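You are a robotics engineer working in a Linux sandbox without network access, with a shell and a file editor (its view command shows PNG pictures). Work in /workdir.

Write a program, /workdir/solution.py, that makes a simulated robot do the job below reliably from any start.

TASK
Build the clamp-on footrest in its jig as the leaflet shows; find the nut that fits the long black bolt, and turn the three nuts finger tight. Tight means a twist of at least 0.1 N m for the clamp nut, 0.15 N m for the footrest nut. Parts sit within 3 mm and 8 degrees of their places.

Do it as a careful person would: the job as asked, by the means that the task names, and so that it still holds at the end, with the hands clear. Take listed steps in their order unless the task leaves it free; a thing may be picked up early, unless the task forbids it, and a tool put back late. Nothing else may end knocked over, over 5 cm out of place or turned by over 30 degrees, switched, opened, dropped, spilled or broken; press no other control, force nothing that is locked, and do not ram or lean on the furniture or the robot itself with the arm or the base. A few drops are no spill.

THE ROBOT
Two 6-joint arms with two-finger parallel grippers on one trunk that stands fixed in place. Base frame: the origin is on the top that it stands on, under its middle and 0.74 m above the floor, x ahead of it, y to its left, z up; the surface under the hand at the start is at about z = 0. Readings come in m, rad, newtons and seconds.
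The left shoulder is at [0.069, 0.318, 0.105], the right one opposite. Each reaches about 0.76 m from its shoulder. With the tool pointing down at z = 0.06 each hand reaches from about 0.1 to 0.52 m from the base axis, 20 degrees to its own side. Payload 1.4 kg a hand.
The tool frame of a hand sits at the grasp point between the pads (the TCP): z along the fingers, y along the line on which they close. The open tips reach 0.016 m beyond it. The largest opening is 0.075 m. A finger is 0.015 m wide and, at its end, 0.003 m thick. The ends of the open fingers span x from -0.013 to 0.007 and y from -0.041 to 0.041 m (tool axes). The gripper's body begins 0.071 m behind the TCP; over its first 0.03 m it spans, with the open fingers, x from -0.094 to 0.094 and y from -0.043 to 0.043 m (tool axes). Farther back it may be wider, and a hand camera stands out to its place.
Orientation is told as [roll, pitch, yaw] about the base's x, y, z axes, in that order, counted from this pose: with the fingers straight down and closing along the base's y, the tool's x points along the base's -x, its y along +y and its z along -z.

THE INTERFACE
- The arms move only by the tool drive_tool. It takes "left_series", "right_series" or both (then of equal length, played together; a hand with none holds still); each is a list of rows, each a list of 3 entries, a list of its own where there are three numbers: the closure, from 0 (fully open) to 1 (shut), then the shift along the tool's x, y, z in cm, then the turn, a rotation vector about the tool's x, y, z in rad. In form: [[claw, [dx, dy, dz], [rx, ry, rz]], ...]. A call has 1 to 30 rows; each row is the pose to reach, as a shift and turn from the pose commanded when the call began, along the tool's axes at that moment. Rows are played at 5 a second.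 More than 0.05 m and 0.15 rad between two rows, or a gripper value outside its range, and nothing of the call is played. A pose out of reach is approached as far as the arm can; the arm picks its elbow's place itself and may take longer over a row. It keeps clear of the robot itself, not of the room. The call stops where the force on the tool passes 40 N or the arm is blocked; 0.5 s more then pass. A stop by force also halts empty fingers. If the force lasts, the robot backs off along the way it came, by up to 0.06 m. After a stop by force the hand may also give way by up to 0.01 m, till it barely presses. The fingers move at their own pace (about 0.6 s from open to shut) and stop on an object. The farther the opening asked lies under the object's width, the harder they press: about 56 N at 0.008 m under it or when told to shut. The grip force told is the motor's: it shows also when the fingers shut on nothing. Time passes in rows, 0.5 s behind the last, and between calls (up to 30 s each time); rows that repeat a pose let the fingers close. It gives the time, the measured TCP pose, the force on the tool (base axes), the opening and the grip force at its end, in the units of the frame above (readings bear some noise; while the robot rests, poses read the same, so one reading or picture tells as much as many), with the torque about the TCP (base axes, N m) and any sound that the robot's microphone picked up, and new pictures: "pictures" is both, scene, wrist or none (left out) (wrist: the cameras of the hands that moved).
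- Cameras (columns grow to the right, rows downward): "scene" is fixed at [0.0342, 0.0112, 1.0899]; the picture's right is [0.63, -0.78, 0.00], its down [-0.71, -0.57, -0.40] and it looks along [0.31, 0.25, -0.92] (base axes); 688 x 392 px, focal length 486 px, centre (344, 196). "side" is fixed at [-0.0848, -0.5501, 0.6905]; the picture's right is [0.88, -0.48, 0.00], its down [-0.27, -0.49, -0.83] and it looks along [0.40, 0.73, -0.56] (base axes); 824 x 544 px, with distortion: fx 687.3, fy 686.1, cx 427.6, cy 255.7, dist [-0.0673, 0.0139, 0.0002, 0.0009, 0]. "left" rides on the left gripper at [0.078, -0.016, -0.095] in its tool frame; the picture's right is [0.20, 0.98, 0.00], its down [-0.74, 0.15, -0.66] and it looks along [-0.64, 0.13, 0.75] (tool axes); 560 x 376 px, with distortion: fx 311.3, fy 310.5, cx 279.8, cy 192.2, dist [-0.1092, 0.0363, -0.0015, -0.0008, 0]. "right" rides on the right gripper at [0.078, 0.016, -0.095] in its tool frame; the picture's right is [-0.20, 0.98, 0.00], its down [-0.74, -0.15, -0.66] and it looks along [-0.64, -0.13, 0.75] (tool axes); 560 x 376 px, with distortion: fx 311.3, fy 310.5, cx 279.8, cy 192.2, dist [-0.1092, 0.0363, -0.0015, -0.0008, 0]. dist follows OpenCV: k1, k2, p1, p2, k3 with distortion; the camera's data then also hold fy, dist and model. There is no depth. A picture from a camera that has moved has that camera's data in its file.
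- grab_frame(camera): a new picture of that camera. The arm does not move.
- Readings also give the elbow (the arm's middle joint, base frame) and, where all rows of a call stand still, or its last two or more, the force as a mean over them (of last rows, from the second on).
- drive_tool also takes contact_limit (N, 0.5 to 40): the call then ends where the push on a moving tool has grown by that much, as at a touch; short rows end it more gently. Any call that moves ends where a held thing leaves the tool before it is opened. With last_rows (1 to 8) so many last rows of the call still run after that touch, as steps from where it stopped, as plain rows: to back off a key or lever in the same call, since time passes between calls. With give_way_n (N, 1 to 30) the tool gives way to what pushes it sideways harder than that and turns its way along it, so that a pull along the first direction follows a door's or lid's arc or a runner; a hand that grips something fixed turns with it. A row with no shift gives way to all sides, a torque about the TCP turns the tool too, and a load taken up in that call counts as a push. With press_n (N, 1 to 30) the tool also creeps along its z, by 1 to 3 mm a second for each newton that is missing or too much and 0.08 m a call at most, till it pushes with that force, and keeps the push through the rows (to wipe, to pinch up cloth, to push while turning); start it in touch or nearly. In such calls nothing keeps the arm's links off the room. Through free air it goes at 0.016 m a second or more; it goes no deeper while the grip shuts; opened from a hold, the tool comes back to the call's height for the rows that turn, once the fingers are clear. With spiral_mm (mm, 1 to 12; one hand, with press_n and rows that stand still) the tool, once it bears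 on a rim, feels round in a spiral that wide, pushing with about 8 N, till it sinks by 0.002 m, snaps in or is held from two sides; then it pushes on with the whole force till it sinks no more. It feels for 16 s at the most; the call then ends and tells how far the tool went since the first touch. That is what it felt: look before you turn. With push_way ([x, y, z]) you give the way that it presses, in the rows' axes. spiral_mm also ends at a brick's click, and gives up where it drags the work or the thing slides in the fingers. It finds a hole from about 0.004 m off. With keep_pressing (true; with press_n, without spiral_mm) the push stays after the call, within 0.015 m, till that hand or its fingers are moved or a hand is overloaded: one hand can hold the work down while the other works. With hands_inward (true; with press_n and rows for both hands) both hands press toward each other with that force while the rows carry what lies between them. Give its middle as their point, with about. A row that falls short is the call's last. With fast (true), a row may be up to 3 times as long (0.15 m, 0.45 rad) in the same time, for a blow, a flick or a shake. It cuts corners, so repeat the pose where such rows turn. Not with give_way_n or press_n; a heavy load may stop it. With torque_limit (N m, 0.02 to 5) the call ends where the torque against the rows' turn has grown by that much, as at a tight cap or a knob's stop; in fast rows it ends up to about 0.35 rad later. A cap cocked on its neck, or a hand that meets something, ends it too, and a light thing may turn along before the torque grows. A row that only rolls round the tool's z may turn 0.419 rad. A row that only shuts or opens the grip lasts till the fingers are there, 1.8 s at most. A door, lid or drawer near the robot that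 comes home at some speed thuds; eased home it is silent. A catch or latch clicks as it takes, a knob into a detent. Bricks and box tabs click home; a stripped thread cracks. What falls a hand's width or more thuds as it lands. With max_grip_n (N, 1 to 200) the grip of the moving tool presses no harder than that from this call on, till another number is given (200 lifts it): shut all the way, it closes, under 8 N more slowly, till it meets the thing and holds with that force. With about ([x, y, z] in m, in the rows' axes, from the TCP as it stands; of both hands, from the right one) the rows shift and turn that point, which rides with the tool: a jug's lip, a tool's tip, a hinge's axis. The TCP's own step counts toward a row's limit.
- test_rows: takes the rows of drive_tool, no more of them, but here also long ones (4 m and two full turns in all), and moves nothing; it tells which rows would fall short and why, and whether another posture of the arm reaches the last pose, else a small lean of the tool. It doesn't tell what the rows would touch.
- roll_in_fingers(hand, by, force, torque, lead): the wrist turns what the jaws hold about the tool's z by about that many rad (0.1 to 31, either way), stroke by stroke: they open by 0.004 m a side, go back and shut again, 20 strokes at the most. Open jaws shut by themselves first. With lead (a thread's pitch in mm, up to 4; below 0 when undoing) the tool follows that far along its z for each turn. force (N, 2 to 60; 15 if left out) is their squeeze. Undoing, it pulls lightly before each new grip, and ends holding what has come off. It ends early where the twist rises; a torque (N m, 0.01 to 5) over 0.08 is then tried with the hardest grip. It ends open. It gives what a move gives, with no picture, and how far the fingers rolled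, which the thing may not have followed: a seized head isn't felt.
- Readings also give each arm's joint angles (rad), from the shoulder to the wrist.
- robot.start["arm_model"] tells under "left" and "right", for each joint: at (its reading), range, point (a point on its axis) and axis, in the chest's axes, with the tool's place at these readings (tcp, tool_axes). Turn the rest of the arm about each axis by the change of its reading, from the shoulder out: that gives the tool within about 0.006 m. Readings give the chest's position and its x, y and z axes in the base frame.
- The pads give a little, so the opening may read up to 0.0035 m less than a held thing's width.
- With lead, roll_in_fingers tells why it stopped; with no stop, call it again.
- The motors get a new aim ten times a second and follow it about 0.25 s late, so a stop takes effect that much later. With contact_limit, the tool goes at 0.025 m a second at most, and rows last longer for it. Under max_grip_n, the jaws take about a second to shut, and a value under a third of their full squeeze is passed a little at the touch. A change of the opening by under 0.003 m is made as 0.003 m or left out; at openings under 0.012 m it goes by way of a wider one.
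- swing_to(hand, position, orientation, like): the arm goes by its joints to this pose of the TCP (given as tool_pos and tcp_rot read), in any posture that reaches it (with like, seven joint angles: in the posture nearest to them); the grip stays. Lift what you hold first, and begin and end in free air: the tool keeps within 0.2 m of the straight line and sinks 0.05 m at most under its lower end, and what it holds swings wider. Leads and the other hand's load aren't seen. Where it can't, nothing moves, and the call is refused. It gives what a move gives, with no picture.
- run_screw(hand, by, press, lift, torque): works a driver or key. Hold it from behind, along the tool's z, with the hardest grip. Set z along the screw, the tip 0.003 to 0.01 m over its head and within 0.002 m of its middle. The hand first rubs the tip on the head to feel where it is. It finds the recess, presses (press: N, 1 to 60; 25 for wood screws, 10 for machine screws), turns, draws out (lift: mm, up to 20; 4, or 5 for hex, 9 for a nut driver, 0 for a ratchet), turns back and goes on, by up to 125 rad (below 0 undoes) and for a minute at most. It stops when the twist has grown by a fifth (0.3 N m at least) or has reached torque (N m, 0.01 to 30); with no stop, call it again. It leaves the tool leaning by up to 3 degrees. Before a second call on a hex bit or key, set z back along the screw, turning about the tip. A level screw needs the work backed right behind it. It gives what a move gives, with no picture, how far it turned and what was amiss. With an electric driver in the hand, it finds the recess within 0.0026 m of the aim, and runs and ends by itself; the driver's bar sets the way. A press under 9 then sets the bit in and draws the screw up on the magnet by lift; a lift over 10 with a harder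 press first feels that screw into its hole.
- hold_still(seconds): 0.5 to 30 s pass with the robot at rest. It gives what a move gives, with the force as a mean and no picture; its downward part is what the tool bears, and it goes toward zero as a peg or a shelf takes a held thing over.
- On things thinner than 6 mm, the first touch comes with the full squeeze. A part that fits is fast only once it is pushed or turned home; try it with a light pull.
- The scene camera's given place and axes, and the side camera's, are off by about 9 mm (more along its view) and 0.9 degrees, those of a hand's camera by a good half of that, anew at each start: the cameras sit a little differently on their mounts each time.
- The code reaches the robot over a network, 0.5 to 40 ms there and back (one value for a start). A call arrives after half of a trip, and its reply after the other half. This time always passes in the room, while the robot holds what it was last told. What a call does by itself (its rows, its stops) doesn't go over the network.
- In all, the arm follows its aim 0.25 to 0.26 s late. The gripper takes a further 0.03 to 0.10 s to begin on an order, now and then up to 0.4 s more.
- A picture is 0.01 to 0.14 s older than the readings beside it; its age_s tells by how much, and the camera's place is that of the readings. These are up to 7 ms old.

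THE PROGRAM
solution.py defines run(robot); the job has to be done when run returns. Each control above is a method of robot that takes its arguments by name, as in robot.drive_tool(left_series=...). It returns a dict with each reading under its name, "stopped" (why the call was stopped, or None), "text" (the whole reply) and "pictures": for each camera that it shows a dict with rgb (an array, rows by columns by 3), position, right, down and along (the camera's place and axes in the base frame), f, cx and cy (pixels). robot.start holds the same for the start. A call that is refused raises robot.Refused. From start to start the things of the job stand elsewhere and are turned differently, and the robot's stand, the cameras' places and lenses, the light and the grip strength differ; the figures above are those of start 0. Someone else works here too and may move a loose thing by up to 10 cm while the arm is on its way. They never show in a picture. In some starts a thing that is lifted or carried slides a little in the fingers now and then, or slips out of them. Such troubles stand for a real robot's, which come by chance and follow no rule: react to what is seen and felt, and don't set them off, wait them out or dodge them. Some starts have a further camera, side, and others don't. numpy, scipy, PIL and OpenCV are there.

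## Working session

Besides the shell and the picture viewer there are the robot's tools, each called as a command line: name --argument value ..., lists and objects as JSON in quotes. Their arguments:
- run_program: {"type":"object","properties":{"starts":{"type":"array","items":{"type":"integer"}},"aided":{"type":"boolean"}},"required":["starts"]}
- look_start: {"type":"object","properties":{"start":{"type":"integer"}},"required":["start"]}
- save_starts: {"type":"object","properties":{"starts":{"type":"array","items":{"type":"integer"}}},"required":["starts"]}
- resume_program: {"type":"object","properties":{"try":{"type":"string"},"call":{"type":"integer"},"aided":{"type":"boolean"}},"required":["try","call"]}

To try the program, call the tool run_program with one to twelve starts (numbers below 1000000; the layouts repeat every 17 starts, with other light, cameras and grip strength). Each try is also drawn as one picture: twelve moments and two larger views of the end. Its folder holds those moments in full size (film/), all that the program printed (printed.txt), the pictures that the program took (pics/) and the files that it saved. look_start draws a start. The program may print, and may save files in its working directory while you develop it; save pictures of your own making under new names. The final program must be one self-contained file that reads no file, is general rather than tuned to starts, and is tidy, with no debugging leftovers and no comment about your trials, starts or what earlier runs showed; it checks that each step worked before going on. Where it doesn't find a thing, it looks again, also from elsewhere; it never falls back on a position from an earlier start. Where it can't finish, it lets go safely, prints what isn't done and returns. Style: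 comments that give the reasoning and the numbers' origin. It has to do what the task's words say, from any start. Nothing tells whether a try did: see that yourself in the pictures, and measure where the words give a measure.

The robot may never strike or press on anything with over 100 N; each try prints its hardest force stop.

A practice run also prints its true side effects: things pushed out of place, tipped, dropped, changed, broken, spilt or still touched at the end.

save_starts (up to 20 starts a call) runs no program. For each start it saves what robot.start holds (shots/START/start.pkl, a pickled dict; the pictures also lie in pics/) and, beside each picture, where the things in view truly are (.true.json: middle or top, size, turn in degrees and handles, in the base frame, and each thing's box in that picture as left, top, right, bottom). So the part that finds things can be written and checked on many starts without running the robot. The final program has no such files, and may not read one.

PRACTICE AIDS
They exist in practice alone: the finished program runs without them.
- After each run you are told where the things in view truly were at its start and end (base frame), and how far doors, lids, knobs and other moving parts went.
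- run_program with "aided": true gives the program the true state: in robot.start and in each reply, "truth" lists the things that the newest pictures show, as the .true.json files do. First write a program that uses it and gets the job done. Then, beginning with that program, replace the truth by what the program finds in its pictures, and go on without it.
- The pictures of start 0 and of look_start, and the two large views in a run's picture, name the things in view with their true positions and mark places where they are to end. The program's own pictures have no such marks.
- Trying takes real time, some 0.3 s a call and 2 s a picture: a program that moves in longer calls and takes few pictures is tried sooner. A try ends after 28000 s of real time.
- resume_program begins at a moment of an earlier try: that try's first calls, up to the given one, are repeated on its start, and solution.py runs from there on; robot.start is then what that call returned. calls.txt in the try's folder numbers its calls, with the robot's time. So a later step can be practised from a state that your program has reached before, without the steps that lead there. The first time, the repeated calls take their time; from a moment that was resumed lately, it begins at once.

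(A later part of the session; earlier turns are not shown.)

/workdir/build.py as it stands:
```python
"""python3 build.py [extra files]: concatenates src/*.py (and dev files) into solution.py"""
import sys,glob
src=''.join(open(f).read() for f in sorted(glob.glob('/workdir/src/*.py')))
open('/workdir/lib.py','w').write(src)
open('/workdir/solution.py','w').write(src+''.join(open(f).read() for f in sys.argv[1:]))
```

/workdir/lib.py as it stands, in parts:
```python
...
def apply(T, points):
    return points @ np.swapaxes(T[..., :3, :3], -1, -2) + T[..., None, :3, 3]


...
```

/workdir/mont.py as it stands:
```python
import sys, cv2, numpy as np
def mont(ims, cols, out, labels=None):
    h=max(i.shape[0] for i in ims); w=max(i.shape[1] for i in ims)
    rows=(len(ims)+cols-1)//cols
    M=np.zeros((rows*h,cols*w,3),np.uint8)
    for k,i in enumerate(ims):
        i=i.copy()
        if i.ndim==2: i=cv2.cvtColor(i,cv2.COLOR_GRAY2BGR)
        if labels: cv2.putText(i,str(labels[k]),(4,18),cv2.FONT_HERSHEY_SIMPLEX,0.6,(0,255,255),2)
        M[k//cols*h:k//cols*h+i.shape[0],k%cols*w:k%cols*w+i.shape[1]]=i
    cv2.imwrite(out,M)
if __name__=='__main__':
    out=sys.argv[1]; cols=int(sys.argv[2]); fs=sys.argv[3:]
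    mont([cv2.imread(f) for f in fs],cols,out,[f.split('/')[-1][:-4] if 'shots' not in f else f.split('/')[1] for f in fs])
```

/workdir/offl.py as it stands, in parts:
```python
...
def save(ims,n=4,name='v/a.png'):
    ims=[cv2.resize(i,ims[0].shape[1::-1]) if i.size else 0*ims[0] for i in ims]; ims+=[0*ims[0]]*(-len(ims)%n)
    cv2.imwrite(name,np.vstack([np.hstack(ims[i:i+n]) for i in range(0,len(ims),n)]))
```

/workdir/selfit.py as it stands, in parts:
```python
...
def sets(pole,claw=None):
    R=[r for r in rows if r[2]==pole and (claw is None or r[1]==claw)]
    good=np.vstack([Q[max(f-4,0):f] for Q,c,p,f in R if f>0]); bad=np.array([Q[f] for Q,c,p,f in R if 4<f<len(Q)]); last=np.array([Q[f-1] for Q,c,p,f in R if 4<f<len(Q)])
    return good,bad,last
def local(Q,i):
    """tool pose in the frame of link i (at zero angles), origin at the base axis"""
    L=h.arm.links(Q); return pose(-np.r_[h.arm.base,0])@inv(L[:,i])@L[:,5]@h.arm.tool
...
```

```bash
cd /workdir; cat >> offl.py <<'E'
def scatter(sets,size=380,equal=False):
    A=np.vstack([s for s,c in sets]); lo,hi=A.min(0),A.max(0)
    if equal: hi=lo+(hi-lo).max()
    im=np.full((size,size,3),255,np.uint8)
    for S,c in sets:
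        for p in (S-lo)/(hi-lo)*(size-20)+10: cv2.circle(im,(int(p[0]),size-int(p[1])),1,c,-1)
    cv2.putText(im,'x %.3g..%.3g y %.3g..%.3g'%(lo[0],hi[0],lo[1],hi[1]),(5,12),0,0.4,(0,0,0)); return im
E
cat > t7.py <<'E'
from selfit import *
good,bad,last=sets(False); G,R=(0,180,0),(0,0,255); ims=[]
for a,b in ((2,3),(2,4),(2,5),(1,2)): ims.append(scatter([(good[:,[a,b]],G),(bad[:,[a,b]],R)],330))
for p,i in (((0,0,0),0),((0,0,0),1),((-.044,0,-.07),1),((0.078,-0.016,-0.095),1)):
    f=lambda S:(lambda P:np.c_[np.hypot(P[:,0]-20*i,P[:,1]),P[:,2]])(apply(local(S,i),np.array([p]))[:,0]*1000)
    ims.append(scatter([(f(good),G),(f(bad),R)],330,True))
save(ims)
E
python3 t7.py
```

```text
(no output)
```

View /workdir/v/a.png

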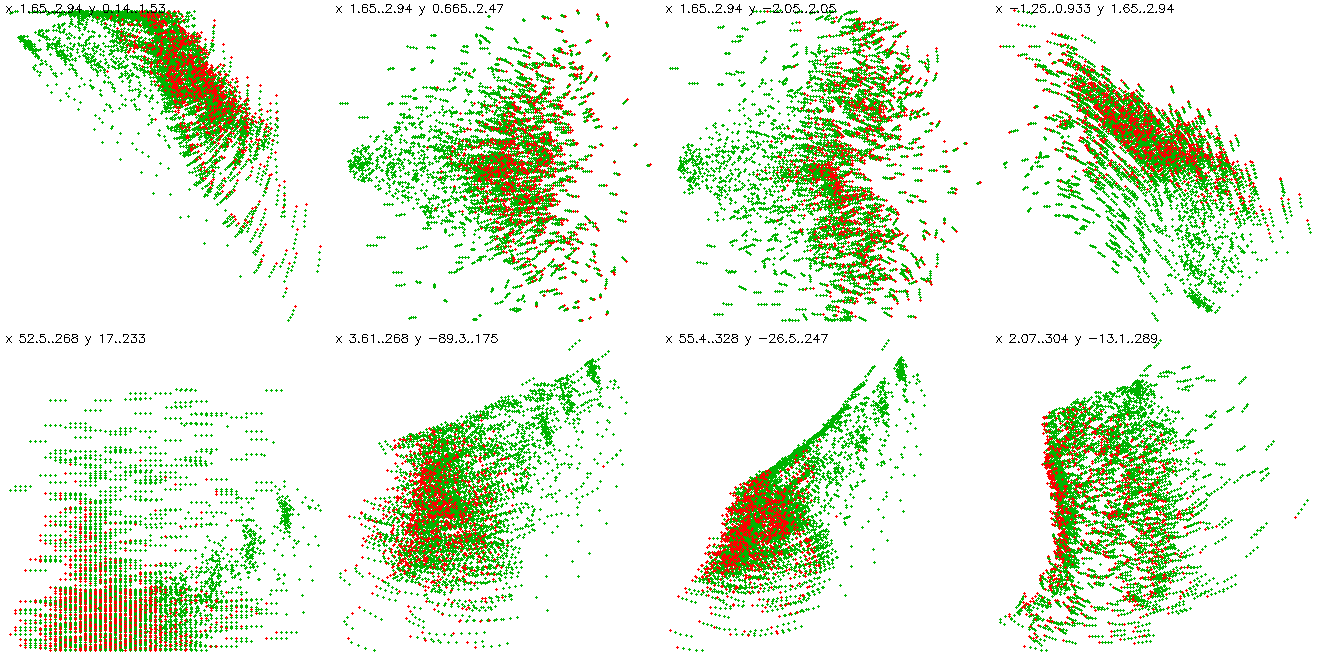

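```bash
cd /workdir; ls; wc -l src/*.py; cat mk.sh; cat devrun.py; cat dev.py; cat cfg.py
```

```text
__pycache__
build.py
cfg.py
dev.py
devrun.py
ed.py
edge.py
exp1.py
exp2.py
exp3.py
exp4.py
exp5.py
exp6.py
fingfit.py
jigfit.py
kin.py
kinfit.py
lib.py
mk.sh
mont.py
off.py
offl.py
old
partfit.py
pics
runs
selfit.py
selfm.pkl
shapefit.py
shapes.py
shots
solution.py
src
start0
t.py
t2.py
t3.py
t4.py
t5.py
t6.py
t7.py
truthtab.py
v
vis.py
    84 src/a_geom.py
   180 src/b_shapes.py
    75 src/c_arm.py
   248 src/d_view.py
   223 src/e_hand.py
   202 src/f_plan.py
   154 src/g_calib.py
   176 src/h_find.py
    90 src/i_grip.py
   265 src/j_work.py
   304 src/k_job.py
  2001 total
#!/bin/bash
# mk.sh [resume checkpoint or -] [last step] [hook]
cd /workdir; r=None; [ -n "$1" ] && [ "$1" != - ] && r="'$1'"
printf "\nRESUME=$r\nLAST=${2:-10}\ndef HOOK(job): ${3:-pass}\n" > cfg.py; python3 build.py devrun.py cfg.py; python3 -c "import ast;ast.parse(open('solution.py').read())"


import sys,time,pickle,os,traceback; sys.path.insert(0,'/workdir')
import dev
LOG=[]
def note(*a,**k):
    print(*a,**k,file=LOG[0],flush=True)
    if a and str(a[0]).startswith(('TROUBLE','seek','bring')): print(str(a[0]),*a[1:])
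def mm(v): return str(np.round(np.asarray(v)*1000,1).tolist()).replace(' ','')
def run(robot):
    LOG[:]=[open('notes.txt','w')]
    robot=dev.Log(robot); np.set_printoptions(suppress=True,linewidth=200)
    if RESUME: job=dev.restore(RESUME,robot,globals()); first=int(RESUME.split('/s')[1])
    if RESUME: HOOK(job)
    else:
        job=Job(robot); job.set_up(); first=0; note('checkpoint 0 call',dev.save(job,robot,'s0'))
    try:
        for i in range(first,LAST):
            job.do(i); note('checkpoint',i+1,'call',dev.save(job,robot,'s%d'%(i+1)))
        job.park(job.hand); print('DONE')
    except Trouble as t: print('FAILED step',i,t)
    except Exception: print(traceback.format_exc()[-700:])
import pickle,time,numpy as np
from kin import *
class Log:
    """records every call and reply"""
    def __init__(s,robot):
        s.r=robot; s.start=robot.start; s.Refused=robot.Refused; s.f=open('log.pkl','wb'); s.n=0
        pickle.dump(('start',{},robot.start),s.f); s.f.flush()
    def __getattr__(s,name):
        def f(**k):
            t=time.time()
            s.n+=1
            r=getattr(s.r,name)(**k)
            r2=dict(r); r2['_real']=time.time()-t; r2['_n']=s.n
            pickle.dump((name,k,r2),s.f); s.f.flush()
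            return r
        return f
    def note(s,tag,**k): pickle.dump(('note:'+tag,k,{}),s.f); s.f.flush()
def load(p):
    L=[]
    with open(p+'/log.pkl','rb') as f:
        while True:
            try: L.append(pickle.load(f))
            except EOFError: break
    return L
class H:
    def __init__(s,robot,hand):
        s.r=robot; s.h=hand; s.arm=Arm(robot.start,hand); s.last=robot.start; s.claw=0; s.cp=None
    @property
    def p(s): return np.array(s.last[s.h+'_tool_pos'])
    @property
    def R(s): return rpy2R(s.last[s.h+'_tcp_rot'])
    @property
    def q(s): return np.array(s.last[s.h+'_joint angles'])[IDX]
    def swing(s,p,R):
        s.last=s.r.swing_to(hand=s.h,position=[float(x) for x in p],orientation=[float(x) for x in R2rpy(R)]); s.cp=np.array(p,float); s.cR=R
        s.r.note('cmd',p=s.cp,R=s.cR)
    def path(s,poses,**k):
        rows=[[s.claw,(100*s.cR.T@(p-s.cp)).tolist(),Rot.from_matrix(s.cR.T@R).as_rotvec().tolist()] for p,R in poses]
        s.last=s.r.drive_tool(**{s.h+'_series':rows},**k); s.cp=np.array(poses[-1][0],float); s.cR=poses[-1][1]
        s.r.note('cmd',p=s.cp,R=s.cR)
        return s.last
    def go(s,p,R,step=0.03,astep=0.12,hold=0,**k):
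        p=np.array(p,float); w=Rot.from_matrix(R@s.cR.T).as_rotvec()
        n=min(30-hold,int(max(1,np.ceil(np.linalg.norm(p-s.cp)/step),np.ceil(np.linalg.norm(w)/astep))))
        return s.path([(s.cp+(p-s.cp)*i/n,rv(w*i/n)@s.cR) for i in range(1,n+1)]+[(p,R)]*hold,**k)
    def look(s): return s.r.grab_frame(camera=s.h)['pictures'][s.h]
import io,sys
class _P(pickle.Pickler):
    def persistent_id(s,o):
        if isinstance(o,Log): return ('robot',)
        if isinstance(o,type) and o.__name__ in('Job','Hand','Arm','Bench','Thing','Shape','View','Step'): return ('class',o.__name__)
        if type(o).__name__=='Shape':
            g=type(o).__init__.__globals__
            for k,v in [*g['SHAPES'].items(),('jig',g['JIG'])]:
                if v is o: return ('shape',k)
def save(job,robot,name):
    with open(name+'.ck','wb') as f: _P(f).dump((job,robot.n))
    return robot.n
def restore(path,robot,g):
    class U(pickle.Unpickler):
        def persistent_load(s,p):
            if p[0]=='robot': return robot
            if p[0]=='class': return g[p[1]]
            return g['JIG'] if p[1]=='jig' else g['SHAPES'][p[1]]
    job,n=U(open('/workdir/runs/'+path+'.ck','rb')).load()
    if robot is not None: robot.n=n
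    return job

RESUME=None
LAST=10
def HOOK(job): pass
```

```bash
cd /workdir; cat src/a_geom.py src/b_shapes.py src/c_arm.py
```

```text
"""Builds the clamp-on footrest in its jig.

The arm's readings are several degrees off, and the parts fit within half a millimetre. So the
program first calibrates the arm and its camera on the jig, and from then on measures everything
by fitting models of the parts to the edges in the hand camera's pictures: the part on the table
before each grasp, and the held part together with its seat before each insertion.

Poses are 4 x 4 matrices in the base frame, in metres. Shapes are given in millimetres.
"""
import copy
import functools
import itertools

import cv2
import numpy as np
from scipy import ndimage
from scipy.spatial import ConvexHull
from scipy.spatial.transform import Rotation

MM = 1e-3
PI = np.pi
norm = np.linalg.norm
inv = np.linalg.inv


class Trouble(Exception):
    """A step did not work out; it may be tried again."""


class Stopped(Trouble):
    """The robot ended a move early."""


# ---------------------------------------------------------------------------------- geometry

def pose(shift=(0, 0, 0), turn=(0, 0, 0)):
    """The pose with this origin and rotation vector; either may be a stack."""
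    shift, turn = np.broadcast_arrays(np.asarray(shift, float), np.asarray(turn, float))
    T = np.zeros(shift.shape[:-1] + (4, 4))
    T[..., :3, :3] = Rotation.from_rotvec(turn.reshape(-1, 3).copy()).as_matrix().reshape(T.shape[:-2] + (3, 3))
    T[..., :3, 3] = shift
    T[..., 3, 3] = 1
    return T


def about(axis, angle):
    return pose(turn=np.multiply.outer(angle, np.eye(3)["xyz".index(axis)]))


def up(height):
    return pose(np.multiply.outer(height, [0, 0, 1.0]))


def turn_of(T):
    return Rotation.from_matrix(T[..., :3, :3]).as_rotvec()


def yaw_of(T):
    return np.arctan2(T[..., 1, 0], T[..., 0, 0])


def tilt_of(T):
    return np.arccos(np.clip(T[..., 2, 2], -1, 1))


def apply(T, points):
    return points @ np.swapaxes(T[..., :3, :3], -1, -2) + T[..., None, :3, 3]


def moved(T, x):
    """T shifted by x[:3] and turned about its own origin by x[3:], both along its own axes."""
    return T @ pose(x[..., :3], x[..., 3:6])


def wrap(angle, period=2 * PI):
    return (angle + period / 2) % period - period / 2


def grid(*axes):
    return np.stack(np.meshgrid(*axes, indexing="ij"), -1).reshape(-1, len(axes)).astype(float)


# The tool pointing straight down, closing along the base's y: the interface's zero orientation.
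DOWN = about("y", PI)


# ---------------------------------------------------------------------------------- shapes

def ring(radius, z, x=0, y=0, n=24):
    angle = np.arange(n) * 2 * PI / n
    return np.c_[x + radius * np.cos(angle), y + radius * np.sin(angle), np.full(n, float(z))]


def cylinder(radius, z0, z1, x=0, y=0, n=24):
    return np.vstack([ring(radius, z0, x, y, n), ring(radius, z1, x, y, n)])


def box(x0, x1, y0, y1, z0, z1):
    return grid((x0, x1), (y0, y1), (z0, z1))


class Shape:
    """Convex solids with points along their edges.

    Of smooth solids only the outline shows. Holes are loops on faces that look up, grooves are
    loops round the z axis, and lines show from the +x side.
    """

    def __init__(self, solids, holes=(), smooth=(), grooves=(), lines=(), step=1.2):
        self.solids = [points * MM for points in list(solids) + list(smooth)]
        self.corners = np.vstack(self.solids)
        self.planes, edges = [], []
        for k, points in enumerate(self.solids):
            hull = ConvexHull(points)
            self.planes.append(np.unique(hull.equations.round(6), axis=0))
            faces = hull.equations[:, :3]
            for f, (corners, neighbours) in enumerate(zip(hull.simplices, hull.neighbors)):
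                for j, g in enumerate(neighbours):
                    cos = faces[f] @ faces[g]
                    if g > f and cos < 0.9999 and (k < len(solids) or cos > 0.8):
                        edges.append([*points[np.delete(corners, j)], faces[f], faces[g]])
        for loop in holes:
            edges += [[a * MM, b * MM, (0, 0, 1), (0, 0, 1)] for a, b in zip(loop, np.roll(loop, 1, 0))]
        for loop in grooves:
            outward = loop * (1, 1, 0) / norm(loop[:, :2], axis=1)[:, None]
            edges += [[a * MM, b * MM, n, n] for a, b, n in zip(loop, np.roll(loop, 1, 0), outward)]
        for line in lines:
            edges += [[a * MM, b * MM, (1, 0, 0), (1, 0, 0)] for a, b in zip(line, line[1:])]
        a, b, left, right = np.transpose(edges, (1, 0, 2))
        length = norm(b - a, axis=1)
        count = np.maximum(1, np.round(length / (step * MM))).astype(int)
        e = np.repeat(np.arange(len(a)), count)
        along = np.concatenate([(np.arange(n) + 0.5) / n for n in count])
        self.points = a[e] + (b - a)[e] * along[:, None]
        self.tangents = ((b - a) / length[:, None])[e]
        self.faces = np.stack([left[e], right[e]])
        cos = (left * right).sum(1)[e]
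        self.sharp = (cos < 0.8) | (cos > 0.99999)
        self.balls = [self.ball(points) for points in self.solids]
        self.centre, self.radius = self.ball(self.corners)

    @staticmethod
    def ball(points):
        centre = (points.max(0) + points.min(0)) / 2
        return centre, norm(points - centre, axis=1).max()

    def hides(self, eye, points, grow):
        """Which points lie behind the solids, grown by so much, as seen from the eye."""
        length = norm(points - eye, axis=1)
        rays = (points - eye) / length[:, None]
        hidden = np.zeros(len(points), bool)
        for planes, (centre, radius) in zip(self.planes, self.balls):
            off = centre - eye
            k = np.flatnonzero((off @ off - (rays @ off) ** 2 < (radius + abs(grow)) ** 2) & ~hidden)
            slope = rays[k] @ planes[:, :3].T + 1e-12
            cut = (grow - planes[:, :3] @ eye - planes[:, 3]) / slope
            enter, leave = np.where(slope < 0, cut, 0).max(1), np.where(slope > 0, cut, 9).min(1)
            hidden[k] = (enter < leave) & (enter < length[k])
        return hidden

    def seen(self, eye):
        """The edge points that show from the eye: sharp edges that face it, and the outline."""
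        rays = eye - self.points
        a, b = (self.faces * rays).sum(2) / norm(rays, axis=1)
        k = np.flatnonzero(np.where(self.sharp, np.maximum(a, b) > 0.05, a * b < 0))
        return k[~self.hides(eye, self.points[k], -0.15 * MM)]

    def distance(self, points, within):
        """How far the points are from the solids (at least; negative inside), up to 'within'."""
        out = np.full(len(points), float(within))
        near = np.flatnonzero(((points - self.centre) ** 2).sum(1) < (self.radius + within) ** 2)
        for planes, (centre, radius) in zip(self.planes, self.balls):
            k = near[((points[near] - centre) ** 2).sum(1) < (radius + within) ** 2]
            out[k] = np.minimum(out[k], (points[k] @ planes[:, :3].T + planes[:, 3]).max(1))
        return out


# The sizes below were measured on the parts with the calibrated hand camera. Each part has its
# origin in the middle of its underside and its length along x; the tube's is in its middle.
LEG = 19                # half the distance between the U-bolt's legs
U_Y, POST_Y = 27.5, -44.5       # where the U-bolt and the long bolt stand in the jig
BRACKET_HOLES = ((4.5, -45.5), (4.5, -7.5), (7.4, 45.5))


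def jig_shape():
    solids = [box(-63.7, 63.7, -72.15, 72.15, 0, 11.8), cylinder(17.9, 11.8, 46.5, y=POST_Y, n=32),
              cylinder(18, 46.5, 54, y=POST_Y, n=6)]
    for s in (-1, 1):
        solids += [box(s * 58.4, s * 60.9, U_Y - 20, U_Y + 20, 11.8, 34),                 # a cradle's end
                   box(-8.9, 8.9, U_Y + s * 25.4, U_Y + s * 29, 11.8, 36)]                # a fork's back
        for t in (-1, 1):
            solids += [box(s * 46.1, s * 58.4, U_Y + t * 14.5, U_Y + t * 20, 11.8, 33.2),  # their sides
                       box(s * 4.3, s * 8.9, U_Y + t * 15.5, U_Y + t * 25.4, 11.8, 33.1),
                       cylinder(4.3, 11.8, 15.1, s * 56, t * 64.5, 6)]                     # a screw
    return Shape(solids, [ring(12.86, 54, y=POST_Y, n=6)], step=2.5)


def u_bolt_shape():
    rings = [apply(about("y", a), ring(4, 0, x=LEG, n=16)) + (0, 0, 23) for a in np.linspace(0, PI, 11)]
    return Shape([cylinder(4, 60, 61, s * LEG, n=16) for s in (-1, 1)],
                 smooth=[cylinder(4, 23, 60, s * LEG, n=16) for s in (-1, 1)]
                 + [np.vstack(pair) for pair in zip(rings, rings[1:])])


def rubber_shape(width=34, grooves=()):
    """It squashes to the width between the fingers."""
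    squash = (1, width / 34, 1)
    return Shape([np.vstack([cylinder(16.9, 1.5, 70.5, n=32), cylinder(14.2, 0, 72, n=32)]) * squash],
                 [ring(6.8, 72) * squash], grooves=[ring(16.9, z, n=32) * squash for z in grooves])


def nut_shape(flange, corner, hole, height):
    return Shape([cylinder(flange, 0, 1.8), cylinder(corner, 1.8, height, n=6)], [ring(hole, height)], step=0.8)


def finger_shape():
    """The finger on the tool's +y side, with its inner face at y = 0: (z, back edge, thickness)."""
    cuts = [(14.5, -6, 2.7), (3, -14.8, 4.7), (-17, -33, 9.5), (-37, -51, 17.5), (-55, -80, 25), (-68, -94, 25)]
    layers = [box(back, 6.3, 0, thick, z, z)[::2] for z, back, thick in cuts]
    return Shape([np.vstack(pair) for pair in zip(layers, layers[1:])])


def open_fingers_outline():
    """The open fingers' outline as their camera sees it: each one's outer front and inner back edge."""
    front = [(6.2, 22.4, -48.2), (6.3, 15.9, -32.7), (6.4, 8.5, -15.5), (6, 7, -9.4), (6.4, 4.5, 3.2), (6, 3, 13.1)]
    back = [(5, 0, 14.5), (-6.1, -0.1, 13.5), (-8.8, -0.2, 10.1), (-18.2, -0.1, 0), (-28.9, 0.7, -11.9),
            (-40.8, 1.5, -25), (-51.3, 2.2, -36.7)]
    lines = [np.add(line, (0, 37.5, 0)) * (1, s, 1) for line in (front, back) for s in (-1, 1)]
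    return Shape([box(-94, -84, -10, 10, -90, -71)], lines=lines, step=2)


JIG = jig_shape()
FINGER = finger_shape()
OPEN_FINGERS = open_fingers_outline()
TIP = 14.5 * MM         # how far the fingertips reach beyond the TCP
SHAPES = {
    "bolt": Shape([cylinder(11, 0, 7.5, n=6), cylinder(6, 7.5, 105)]),
    "U-bolt": u_bolt_shape(),
    "tube": Shape([cylinder(r, -half, half, n=32)[:, [2, 0, 1]] for r, half in ((14, 52), (13.9, 55))]),
    "saddle": Shape([box(-29.1, 29.1, -11.1, 11.1, 0, 14)], [ring(4.35, 14, s * LEG) for s in (-1, 1)]),
    "bracket": Shape([np.vstack([cylinder(15, 0, 6, s * 45.5) for s in (-1, 1)])],
                     [ring(r, 6, x) for r, x in BRACKET_HOLES]),
    "rubber": rubber_shape(),
    "washer": Shape([cylinder(16, 0, 3, n=32)], [ring(7.5, 3)]),
    "clamp nut": nut_shape(8.9, 7.45, 4.3, 11),
    "footrest nut": nut_shape(13, 11, 7, 14),           # M12, as the long bolt is
    "oversize nut": nut_shape(15, 12.8, 8.4, 15),
    "undersize nut": nut_shape(11.5, 9.5, 6.2, 13),
    "rest": Shape([box(-45, 45, -22.5, 22.5, 0, 1.5)] + [box(s * 39, s * 45, -22.5, 22.5, 1.5, 10) for s in (-1, 1)], step=2),
    "puck": Shape([cylinder(10, 0, 10)]),               # the wooden blocks under the bracket and the washer
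    # A3 card that leans back at 63 degrees; its origin is in the middle of its front edge.
    "leaflet": Shape([np.array([(x, y, z) for x, z in ((0, 0), (135, 265), (193, 0)) for y in (-210, 210)], float)], step=6),
}


class Thing:
    """A shape at a pose."""

    def __init__(self, kind, T, shape=None):
        self.kind, self.T, self.shape = kind, T, shape or SHAPES[kind]

    @property
    def centre(self):
        return apply(self.T, self.shape.centre[None])[0]


# ---------------------------------------------------------------------------------- kinematics

JOINTS = [0, 1, 3, 4, 5, 6]     # the readings list seven angles, of which the third is a dummy


class Arm:
    """The arm as its readings describe it: a waist, three parallel joints, wrist tilt and roll."""

    def __init__(self, start, side):
        model = start["arm_model"][side]
        self.limits = np.array(model["range"])[JOINTS]
        points = np.array(model["point"])[JOINTS] + start["chest position"]
        axes = np.array(model["axis"])[JOINTS]
        tool = pose(np.add(model["tcp"], start["chest position"]))
        tool[:3, :3] = np.transpose(model["tool_axes"])
        # Turned back to all angles zero, the arm stands square to the base's axes.
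        self.set_joints(points, axes / norm(axes, axis=1)[:, None])
        back = self.links(-np.array(model["at"])[JOINTS])
        self.points = np.array([apply(T, p[None])[0] for T, p in zip(back, points)])
        self.points[:, 1] = self.points[0, 1]
        self.points[4:] = self.points[3, 0], self.points[0, 1], self.points[4, 2]
        self.axes = np.round([T[:3, :3] @ a for T, a in zip(back, axes)])
        self.set_joints(self.points, self.axes)
        self.tool = back[5] @ tool
        self.tool[:3, :3] = np.round(self.tool[:3, :3])
        self.base = self.points[0, :2]

    def set_joints(self, points, axes):
        self.twists = np.zeros((6, 4, 4))
        self.twists[:, :3, :3] = np.cross(np.eye(3), axes[:, None])
        self.twists[:, :3, 3] = np.cross(points, axes)

    def links(self, q):
        """How each link has moved from where it is at all angles zero."""
        q = np.asarray(q)[..., None, None]
        T = np.eye(4) + np.sin(q) * self.twists + (1 - np.cos(q)) * (self.twists @ self.twists)
        for i in range(1, 6):
            T[..., i, :, :] = T[..., i - 1, :, :] @ T[..., i, :, :]
        return T

    def forward(self, q):
        return self.links(q)[..., 5, :, :] @ self.tool

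    def inverse(self, T):
        """Joint angles with the elbow up, in closed form; NaN beyond the arm's length."""
        motion = T @ inv(self.tool)
        wrist = apply(motion, self.points[4:5])[..., 0, :]
        out = wrist[..., :2] - self.base
        waist = np.arctan2(out[..., 1], out[..., 0])
        M = about("z", -waist) @ motion
        sign = self.axes[4, 0]
        pitch = np.arctan2(sign * M[..., 0, 1], sign * M[..., 2, 1]) % (2 * PI)
        tilt = np.arccos(np.clip(M[..., 1, 1], -1, 1))
        roll = np.arctan2(sign * M[..., 1, 0], -sign * M[..., 1, 2])
        # In the arm's plane a vector is z + ix, so that a turn about y is a factor exp(i angle).
        shoulder, elbow, fore, hand = self.points[1:5, 2] + 1j * (self.points[1:5, 0] - self.base[0])
        reach = wrist[..., 2] + 1j * norm(out, axis=-1) - (hand - fore) * np.exp(1j * pitch) - shoulder
        upper, lower = elbow - shoulder, fore - elbow
        cos = (abs(reach) ** 2 - abs(upper) ** 2 - abs(lower) ** 2) / (2 * abs(upper) * abs(lower))
        q3 = np.arccos(np.where(abs(cos) < 1, cos, np.nan)) - np.angle(lower / upper)
        q2 = np.angle(reach) - np.angle(upper + lower * np.exp(1j * q3))
        return np.stack([waist * self.axes[0, 2], q2, q3, pitch - q2 - q3, tilt, roll], -1)

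    def room(self, q):
        """The least angle to a joint's limit."""
        return np.nan_to_num(np.minimum(q - self.limits[:, 0], self.limits[:, 1] - q), nan=-1).min(-1)

    def jacobian(self, q):
        """Shift and turn of the tool (base axes) for each joint."""
        L = self.links(q)
        axes = np.einsum("iab,ib->ia", L[:, :3, :3], self.axes)
        points = np.einsum("iab,ib->ia", L[:, :3, :3], self.points) + L[:, :3, 3]
        return np.vstack([np.cross(axes, (L[5] @ self.tool)[:3, 3] - points).T, axes.T])
```

```bash
cd /workdir; cat src/d_view.py
```

```text
# ---------------------------------------------------------------------------------- pictures

class View:
    """A picture with its camera; T is the camera's pose (x right, y down, z along the view)."""

    def __init__(self, picture):
        self.rgb = np.asarray(picture["rgb"])
        self.focal = np.array([picture["f"], picture.get("fy", picture["f"])])
        self.middle = np.array([picture["cx"], picture["cy"]])
        self.lens = np.array(picture.get("dist", np.zeros(5)), float)
        self.T = pose(picture["position"], Rotation.from_matrix(
            np.transpose([picture["right"], picture["down"], picture["along"]])).as_rotvec())
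        self.blind = np.zeros(self.rgb.shape[:2], bool)
        self.screens = []       # shapes that ride with the camera, and their poses in its frame
        self.load = None        # the shape of what its hand holds
        # The square root evens out edges in light and shade; two colour channels go with it.
        root = np.sqrt(self.rgb.astype(np.float32) + 8) * 16
        grey = root.mean(2)
        self.image = np.dstack([grey, (root[..., 0] - root[..., 2]) / 2, root[..., 1] - grey])

    def grain(self):
        """The direction of the edge at each pixel, as a complex number with twice its angle, up to 1 long."""
        smooth = cv2.GaussianBlur(self.image, (0, 0), 0.7)
        slope = (cv2.Sobel(smooth, cv2.CV_32F, 1, 0) + 1j * cv2.Sobel(smooth, cv2.CV_32F, 0, 1)) / 8
        return ((slope ** 2).sum(2) / ((abs(slope) ** 2).sum(2) + 3 ** 2)).astype(np.complex64)

    def grains(self):
        """The grain spread over 0, 2, 4 and 8 pixels, and made up so that a lone edge is nearly as strong."""
        parts = np.dstack([self.grain.real, self.grain.imag])
        spread = [cv2.GaussianBlur(parts, (0, 0), s) @ np.complex64([1, 1j]) * (1 + s * s / 3) ** 0.5 for s in (2, 4, 8)]
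        return np.array([self.grain] + [grain / np.maximum(abs(grain), 1) for grain in spread])

    def pixels(self, points):
        """Where points, given in the camera's frame, appear."""
        xy = points[..., :2] / np.maximum(points[..., 2:], 1e-3)
        x, y = np.moveaxis(np.clip(xy, -1.6, 1.6), -1, 0)
        k1, k2, p1, p2 = self.lens[:4].tolist()
        r2 = x * x + y * y
        gain = 1 + k1 * r2 + k2 * r2 * r2
        gain += 2 * (p1 * y + p2 * x)
        (fx, fy), (cx, cy) = self.focal.tolist(), self.middle.tolist()
        return np.stack([(x * gain + p2 * r2) * fx + cx, (y * gain + p1 * r2) * fy + cy], -1)

    def project(self, points):
        return self.pixels(apply(inv(self.T), points))

    def on_level(self, pixels, z):
        """Where the rays of these pixels meet the height z."""
        K = np.array([[self.focal[0], 0, self.middle[0]], [0, self.focal[1], self.middle[1]], [0, 0, 1]])
        xy = cv2.undistortPoints(np.array(pixels, float).reshape(-1, 1, 2), K, self.lens).reshape(-1, 2)
        rays = np.c_[xy, np.ones(len(xy))] @ self.T[:3, :3].T
        return self.T[:3, 3] + rays * ((z - self.T[2, 3]) / np.minimum(rays[:, 2:], -1e-3))

    def read(self, image, pixels, *layers):
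        u, v = np.moveaxis((pixels + 0.5).astype(int), -1, 0)
        return image[(*layers, v.clip(0, len(self.rgb) - 1), u.clip(0, self.rgb.shape[1] - 1))]

    def shows(self, pixels):
        (u, v), (rows, columns) = np.moveaxis(pixels, -1, 0), self.blind.shape
        return (u > 3) & (v > 3) & (u < columns - 4) & (v < rows - 4) & ~self.read(self.blind, pixels)

    def silhouette(self, shape, T):
        """The pixels that a shape covers, with T its pose in the camera's frame."""
        mask = np.zeros(self.blind.shape, np.uint8)
        for solid in shape.solids:
            points = apply(T, solid)
            if points[:, 2].max() > 0.01:
                hull = cv2.convexHull(np.round(self.pixels(points) * 8).astype(np.int32))
                cv2.fillConvexPoly(mask, hull, 1, cv2.LINE_8, 3)
        return mask > 0

    def edges(self, shape, T, screens=()):
        """The edge points of a shape that show: on the shape, in the picture, and their normals.

        T and the poses of the screens, which are other things that may hide it, are in the camera's frame.
        """
        k = shape.seen(inv(T)[:3, 3])
        points = apply(T, shape.points[k])
        pixels = self.pixels(points)
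        # Very near, the arm's error of a millimetre is too many pixels; a held part is free of that error.
        keep = self.shows(pixels) & (points[:, 2] > (0.03 if shape is self.load else 0.07))
        for other, S in [*screens, *self.screens]:
            back = inv(S)
            keep &= ~other.hides(back[:3, 3], apply(back, points), 0.3 * MM)
        k, points, pixels = k[keep], points[keep], pixels[keep]
        along = self.pixels(points + 1e-4 * shape.tangents[k] @ T[:3, :3].T) - pixels
        return shape.points[k], pixels, along[:, ::-1] * (-1, 1) / (norm(along, axis=1, keepdims=True) + 1e-12)

    def slopes(self, pixels, normals, offsets):
        """The picture's slope along the normals at these offsets, which are half a pixel apart."""
        steps = np.arange(offsets[0] - 1, offsets[-1] + 1.01, 0.5)
        profile = 0
        for aside in (-1.2, 0, 1.2):
            at = (pixels + aside * normals[:, ::-1] * (-1, 1))[:, None] + steps[:, None] * normals[:, None]
            profile = profile + cv2.remap(self.image, at.astype(np.float32), None, cv2.INTER_CUBIC,
                                          borderMode=cv2.BORDER_REPLICATE)
        return norm(profile[:, 4:] - profile[:, :-4], axis=2) / 6

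    def match(self, pixels, normals, reach):
        """How far along each normal the likeliest edge lies, and how much to trust it."""
        offsets = np.arange(-reach, reach + 0.01, 0.5)
        slope = self.slopes(pixels, normals, offsets)
        before, at, after = slope[:, :-2], slope[:, 1:-1], slope[:, 2:]
        merit = ((at >= before) & (at > after)) * at / (at + 4) * np.exp(-0.8 * (offsets[1:-1] / reach) ** 2)
        best = np.arange(len(pixels)), merit.argmax(1)
        a, b, c = before[best], at[best], after[best]
        offset = offsets[1:-1][best[1]] + 0.25 * np.clip((a - c) / np.minimum(a - 2 * b + c, -1e-6), -1, 1)
        return offset, (merit.max(1) > 0) * b * b / (b * b + 9)


def fit(sights, place, x, doubt, reaches, mean=None, noise=1.0):
    """Find the numbers x that lay the shapes' edges on the edges in the pictures.

    sights lists (view, shape, screens), and place(x) gives each shape's pose in its camera's frame.
    doubt is the spread of x about the mean beforehand, and noise that of an edge in pixels. Edges
    are sought within each of the reaches in turn. Returns x and the share of edges that were found.
    """
    x = np.array(x, float)
    mean = x.copy() if mean is None else mean
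    weight = np.diag(np.power(doubt, -2.0))
    found = 0
    for reach in reaches:
        poses = place(x)
        change = np.array([place(x + 1e-6 * e) - poses for e in np.eye(len(x))]) / 1e-6
        rows = []
        for i, (view, shape, screens) in enumerate(sights):
            points, pixels, normals = view.edges(shape, poses[i], screens)
            if len(points):
                at = apply(poses[i], points)
                pull = np.stack([((view.pixels(at + 1e-6 * e) - pixels) * normals).sum(1) for e in np.eye(3)], 1)
                J = np.einsum("ma,kma->mk", pull / 1e-6, apply(change[:, i], points))
                rows.append((J, *view.match(pixels, normals, reach)))
        if not rows:
            return x, 0
        J, offset, trust = map(np.concatenate, zip(*rows))
        step = np.zeros(len(x))
        for _ in range(4):      # reweighting leaves out the edges that belong to something else
            w = trust / (1 + (4 * (offset - J @ step) / reach) ** 2) / noise ** 2
            step = np.linalg.solve(J.T @ (J * w[:, None]) + weight, J.T @ (w * offset) + weight @ (mean - x))
        x += step
        found = (trust * (abs(offset - J @ step) < 0.7)).sum() / max(len(trust), 30)
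    return x, found


def locate(thing, views, doubt, reaches=(4, 3, 2, 2), others=(), expected=None):
    """Refine a thing's pose within the doubt (shift and turn along its own axes).

    The doubt counts from the expected pose, if one is given. Returns the pose and the share of its edges found.
    """
    base = thing.T if expected is None else expected
    off = inv(base) @ thing.T
    cameras = inv([view.T for view in views])
    sights = [(view, thing.shape, [(other.shape, C @ other.T) for other in others if other is not thing])
              for view, C in zip(views, cameras)]
    x, found = fit(sights, lambda x: cameras @ moved(base, x), np.r_[off[:3, 3], turn_of(off)],
                   np.maximum(doubt, 1e-6), reaches, np.zeros(6))
    return moved(base, x), found


def measure(views, things, doubts, anchors=(), reaches=(4, 3, 2, 2), held=None, pivots=None):
    """Refine the things' poses together with the cameras', which the anchors pin down.

    Each thing has a doubt: shift and turn along the axes of its pivot, by default its own frame.
    One of them may be held, and so rides with the camera. Returns their poses and the cameras'.
    """
    poses = np.array([thing.T for thing in [*things, *anchors]])
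    pivots = np.array([thing.T for thing in things] if pivots is None else pivots).reshape(-1, 4, 4)
    # A calibrated camera errs by about 1.5 mm and 0.006 rad, counted at what it looks at.
    spots = np.array([view.T for view in views]) @ up(0.16)
    doubt = np.r_[np.tile([1.5 * MM] * 3 + [0.006] * 3, len(views)), np.ravel(doubts)]
    rides = np.array([thing is held for thing in [*things, *anchors]])[:, None, None]

    def unpack(x):
        x = x.reshape(-1, 6)
        moving = moved(pivots, x[len(views):]) @ inv(pivots) @ poses[:len(things)]
        return np.concatenate([moving, poses[len(things):]]), moved(spots, x[:len(views)]) @ up(-0.16)

    def place(x):
        now, cameras = unpack(x)
        return np.where(rides, inv(spots @ up(-0.16))[:, None] @ now, inv(cameras)[:, None] @ now).reshape(-1, 4, 4)

    shapes = [thing.shape for thing in [*things, *anchors]]
    sights = [(view, shape, [(other, T) for k, (other, T) in enumerate(zip(shapes, inv(view.T) @ poses)) if k != i])
              for view in views for i, shape in enumerate(shapes)]
    x, _ = fit(sights, place, np.zeros(len(doubt)), np.maximum(doubt, 1e-6), reaches, noise=2)
    now, cameras = unpack(x)
    return now[:len(things)], cameras


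def scan(thing, views, shifts, turns=(np.eye(4),), others=(), slack=0):
    """Try the thing at these shifts (base axes) and turns (its own axes); edges may be off by the slack.

    Returns the best pose and its score: 1 if the pictures have an edge along all of its edges, 0 by chance.
    """
    best = thing.T, -1
    for turn in turns:
        T, total, count = thing.T @ turn, 0, 0
        for view in views:
            camera = inv(view.T)
            points, _, normals = view.edges(thing.shape, camera @ T,
                                            [(other.shape, camera @ other.T) for other in others if other is not thing])
            every = slice(None, None, len(points) // 120 + 1)
            points = apply(camera @ T, points[every])
            at = view.pixels(np.float32(points) + np.float32(shifts @ camera[:3, :3].T)[:, None])
            grain = (view.read(view.grains, at, np.digitize(view.focal[0] * slack / points[:, 2], (1.4, 2.8, 5.6)))
                     if slack else view.read(view.grain, at))
            agree = (grain * (normals[every] @ (1, -1j)) ** 2).real
            total, count = total + (agree * view.shows(at)).sum(1), count + len(points)
        if count and total.max() / max(count, 40) > best[1]:
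            best = pose(shifts[total.argmax()]) @ T, total.max() / max(count, 40)
    return best


def square(half, step, heights=(0,)):
    steps = np.arange(-round(half / step), round(half / step) + 1) * step
    return grid(steps, steps, heights)


def between_pads(part, view, tool, others):
    """The pose of a held part, which may have slid and swung between the pads; its score; and whether it has."""
    pads = tool @ up(0.008)

    def refined(T, doubt):
        trial = Thing(part.kind, T, part.shape)
        cameras = inv(view.T)[None]
        sights = [(view, part.shape, [(other.shape, cameras[0] @ other.T) for other in others])]
        doubts = np.array([doubt, 0.3 * MM, doubt, 0.01, 20 * doubt, 0.015])
        x, _ = fit(sights, lambda x: cameras @ moved(pads, x) @ inv(pads) @ T, np.zeros(6), doubts, (8, 5, 3, 2, 2), noise=2)
        trial.T = moved(pads, x) @ inv(pads) @ T
        return trial.T, scan(trial, [view], np.zeros((1, 3)), others=others)[1]

    best, still = refined(part.T, 1 * MM)
    shifts = grid(np.arange(-24, 24.1, 1.2), [0], np.arange(-12, 26.1, 1.2)) @ tool[:3, :3].T * MM
    swings = inv(part.T) @ pads @ about("y", np.arange(-0.45, 0.46, 0.03)) @ inv(pads) @ part.T

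    def penalty(T):
        """Small slides are likelier than large ones."""
        off = inv(pads) @ T @ inv(part.T) @ pads
        return 0.2 * norm(turn_of(off)) + 3 * norm(off[:3, 3])

    rough = [scan(part, [view], shifts, [swing], others, 1.2 * MM) for swing in swings]
    rough = sorted(rough, key=lambda trial: penalty(trial[0]) - trial[1])[:6]
    T, score = max((refined(T, 2 * MM) for T, _ in rough), key=lambda trial: trial[1] - penalty(trial[0]))
    return (T, score, True) if score - penalty(T) > still + 0.03 else (best, still, False)
```

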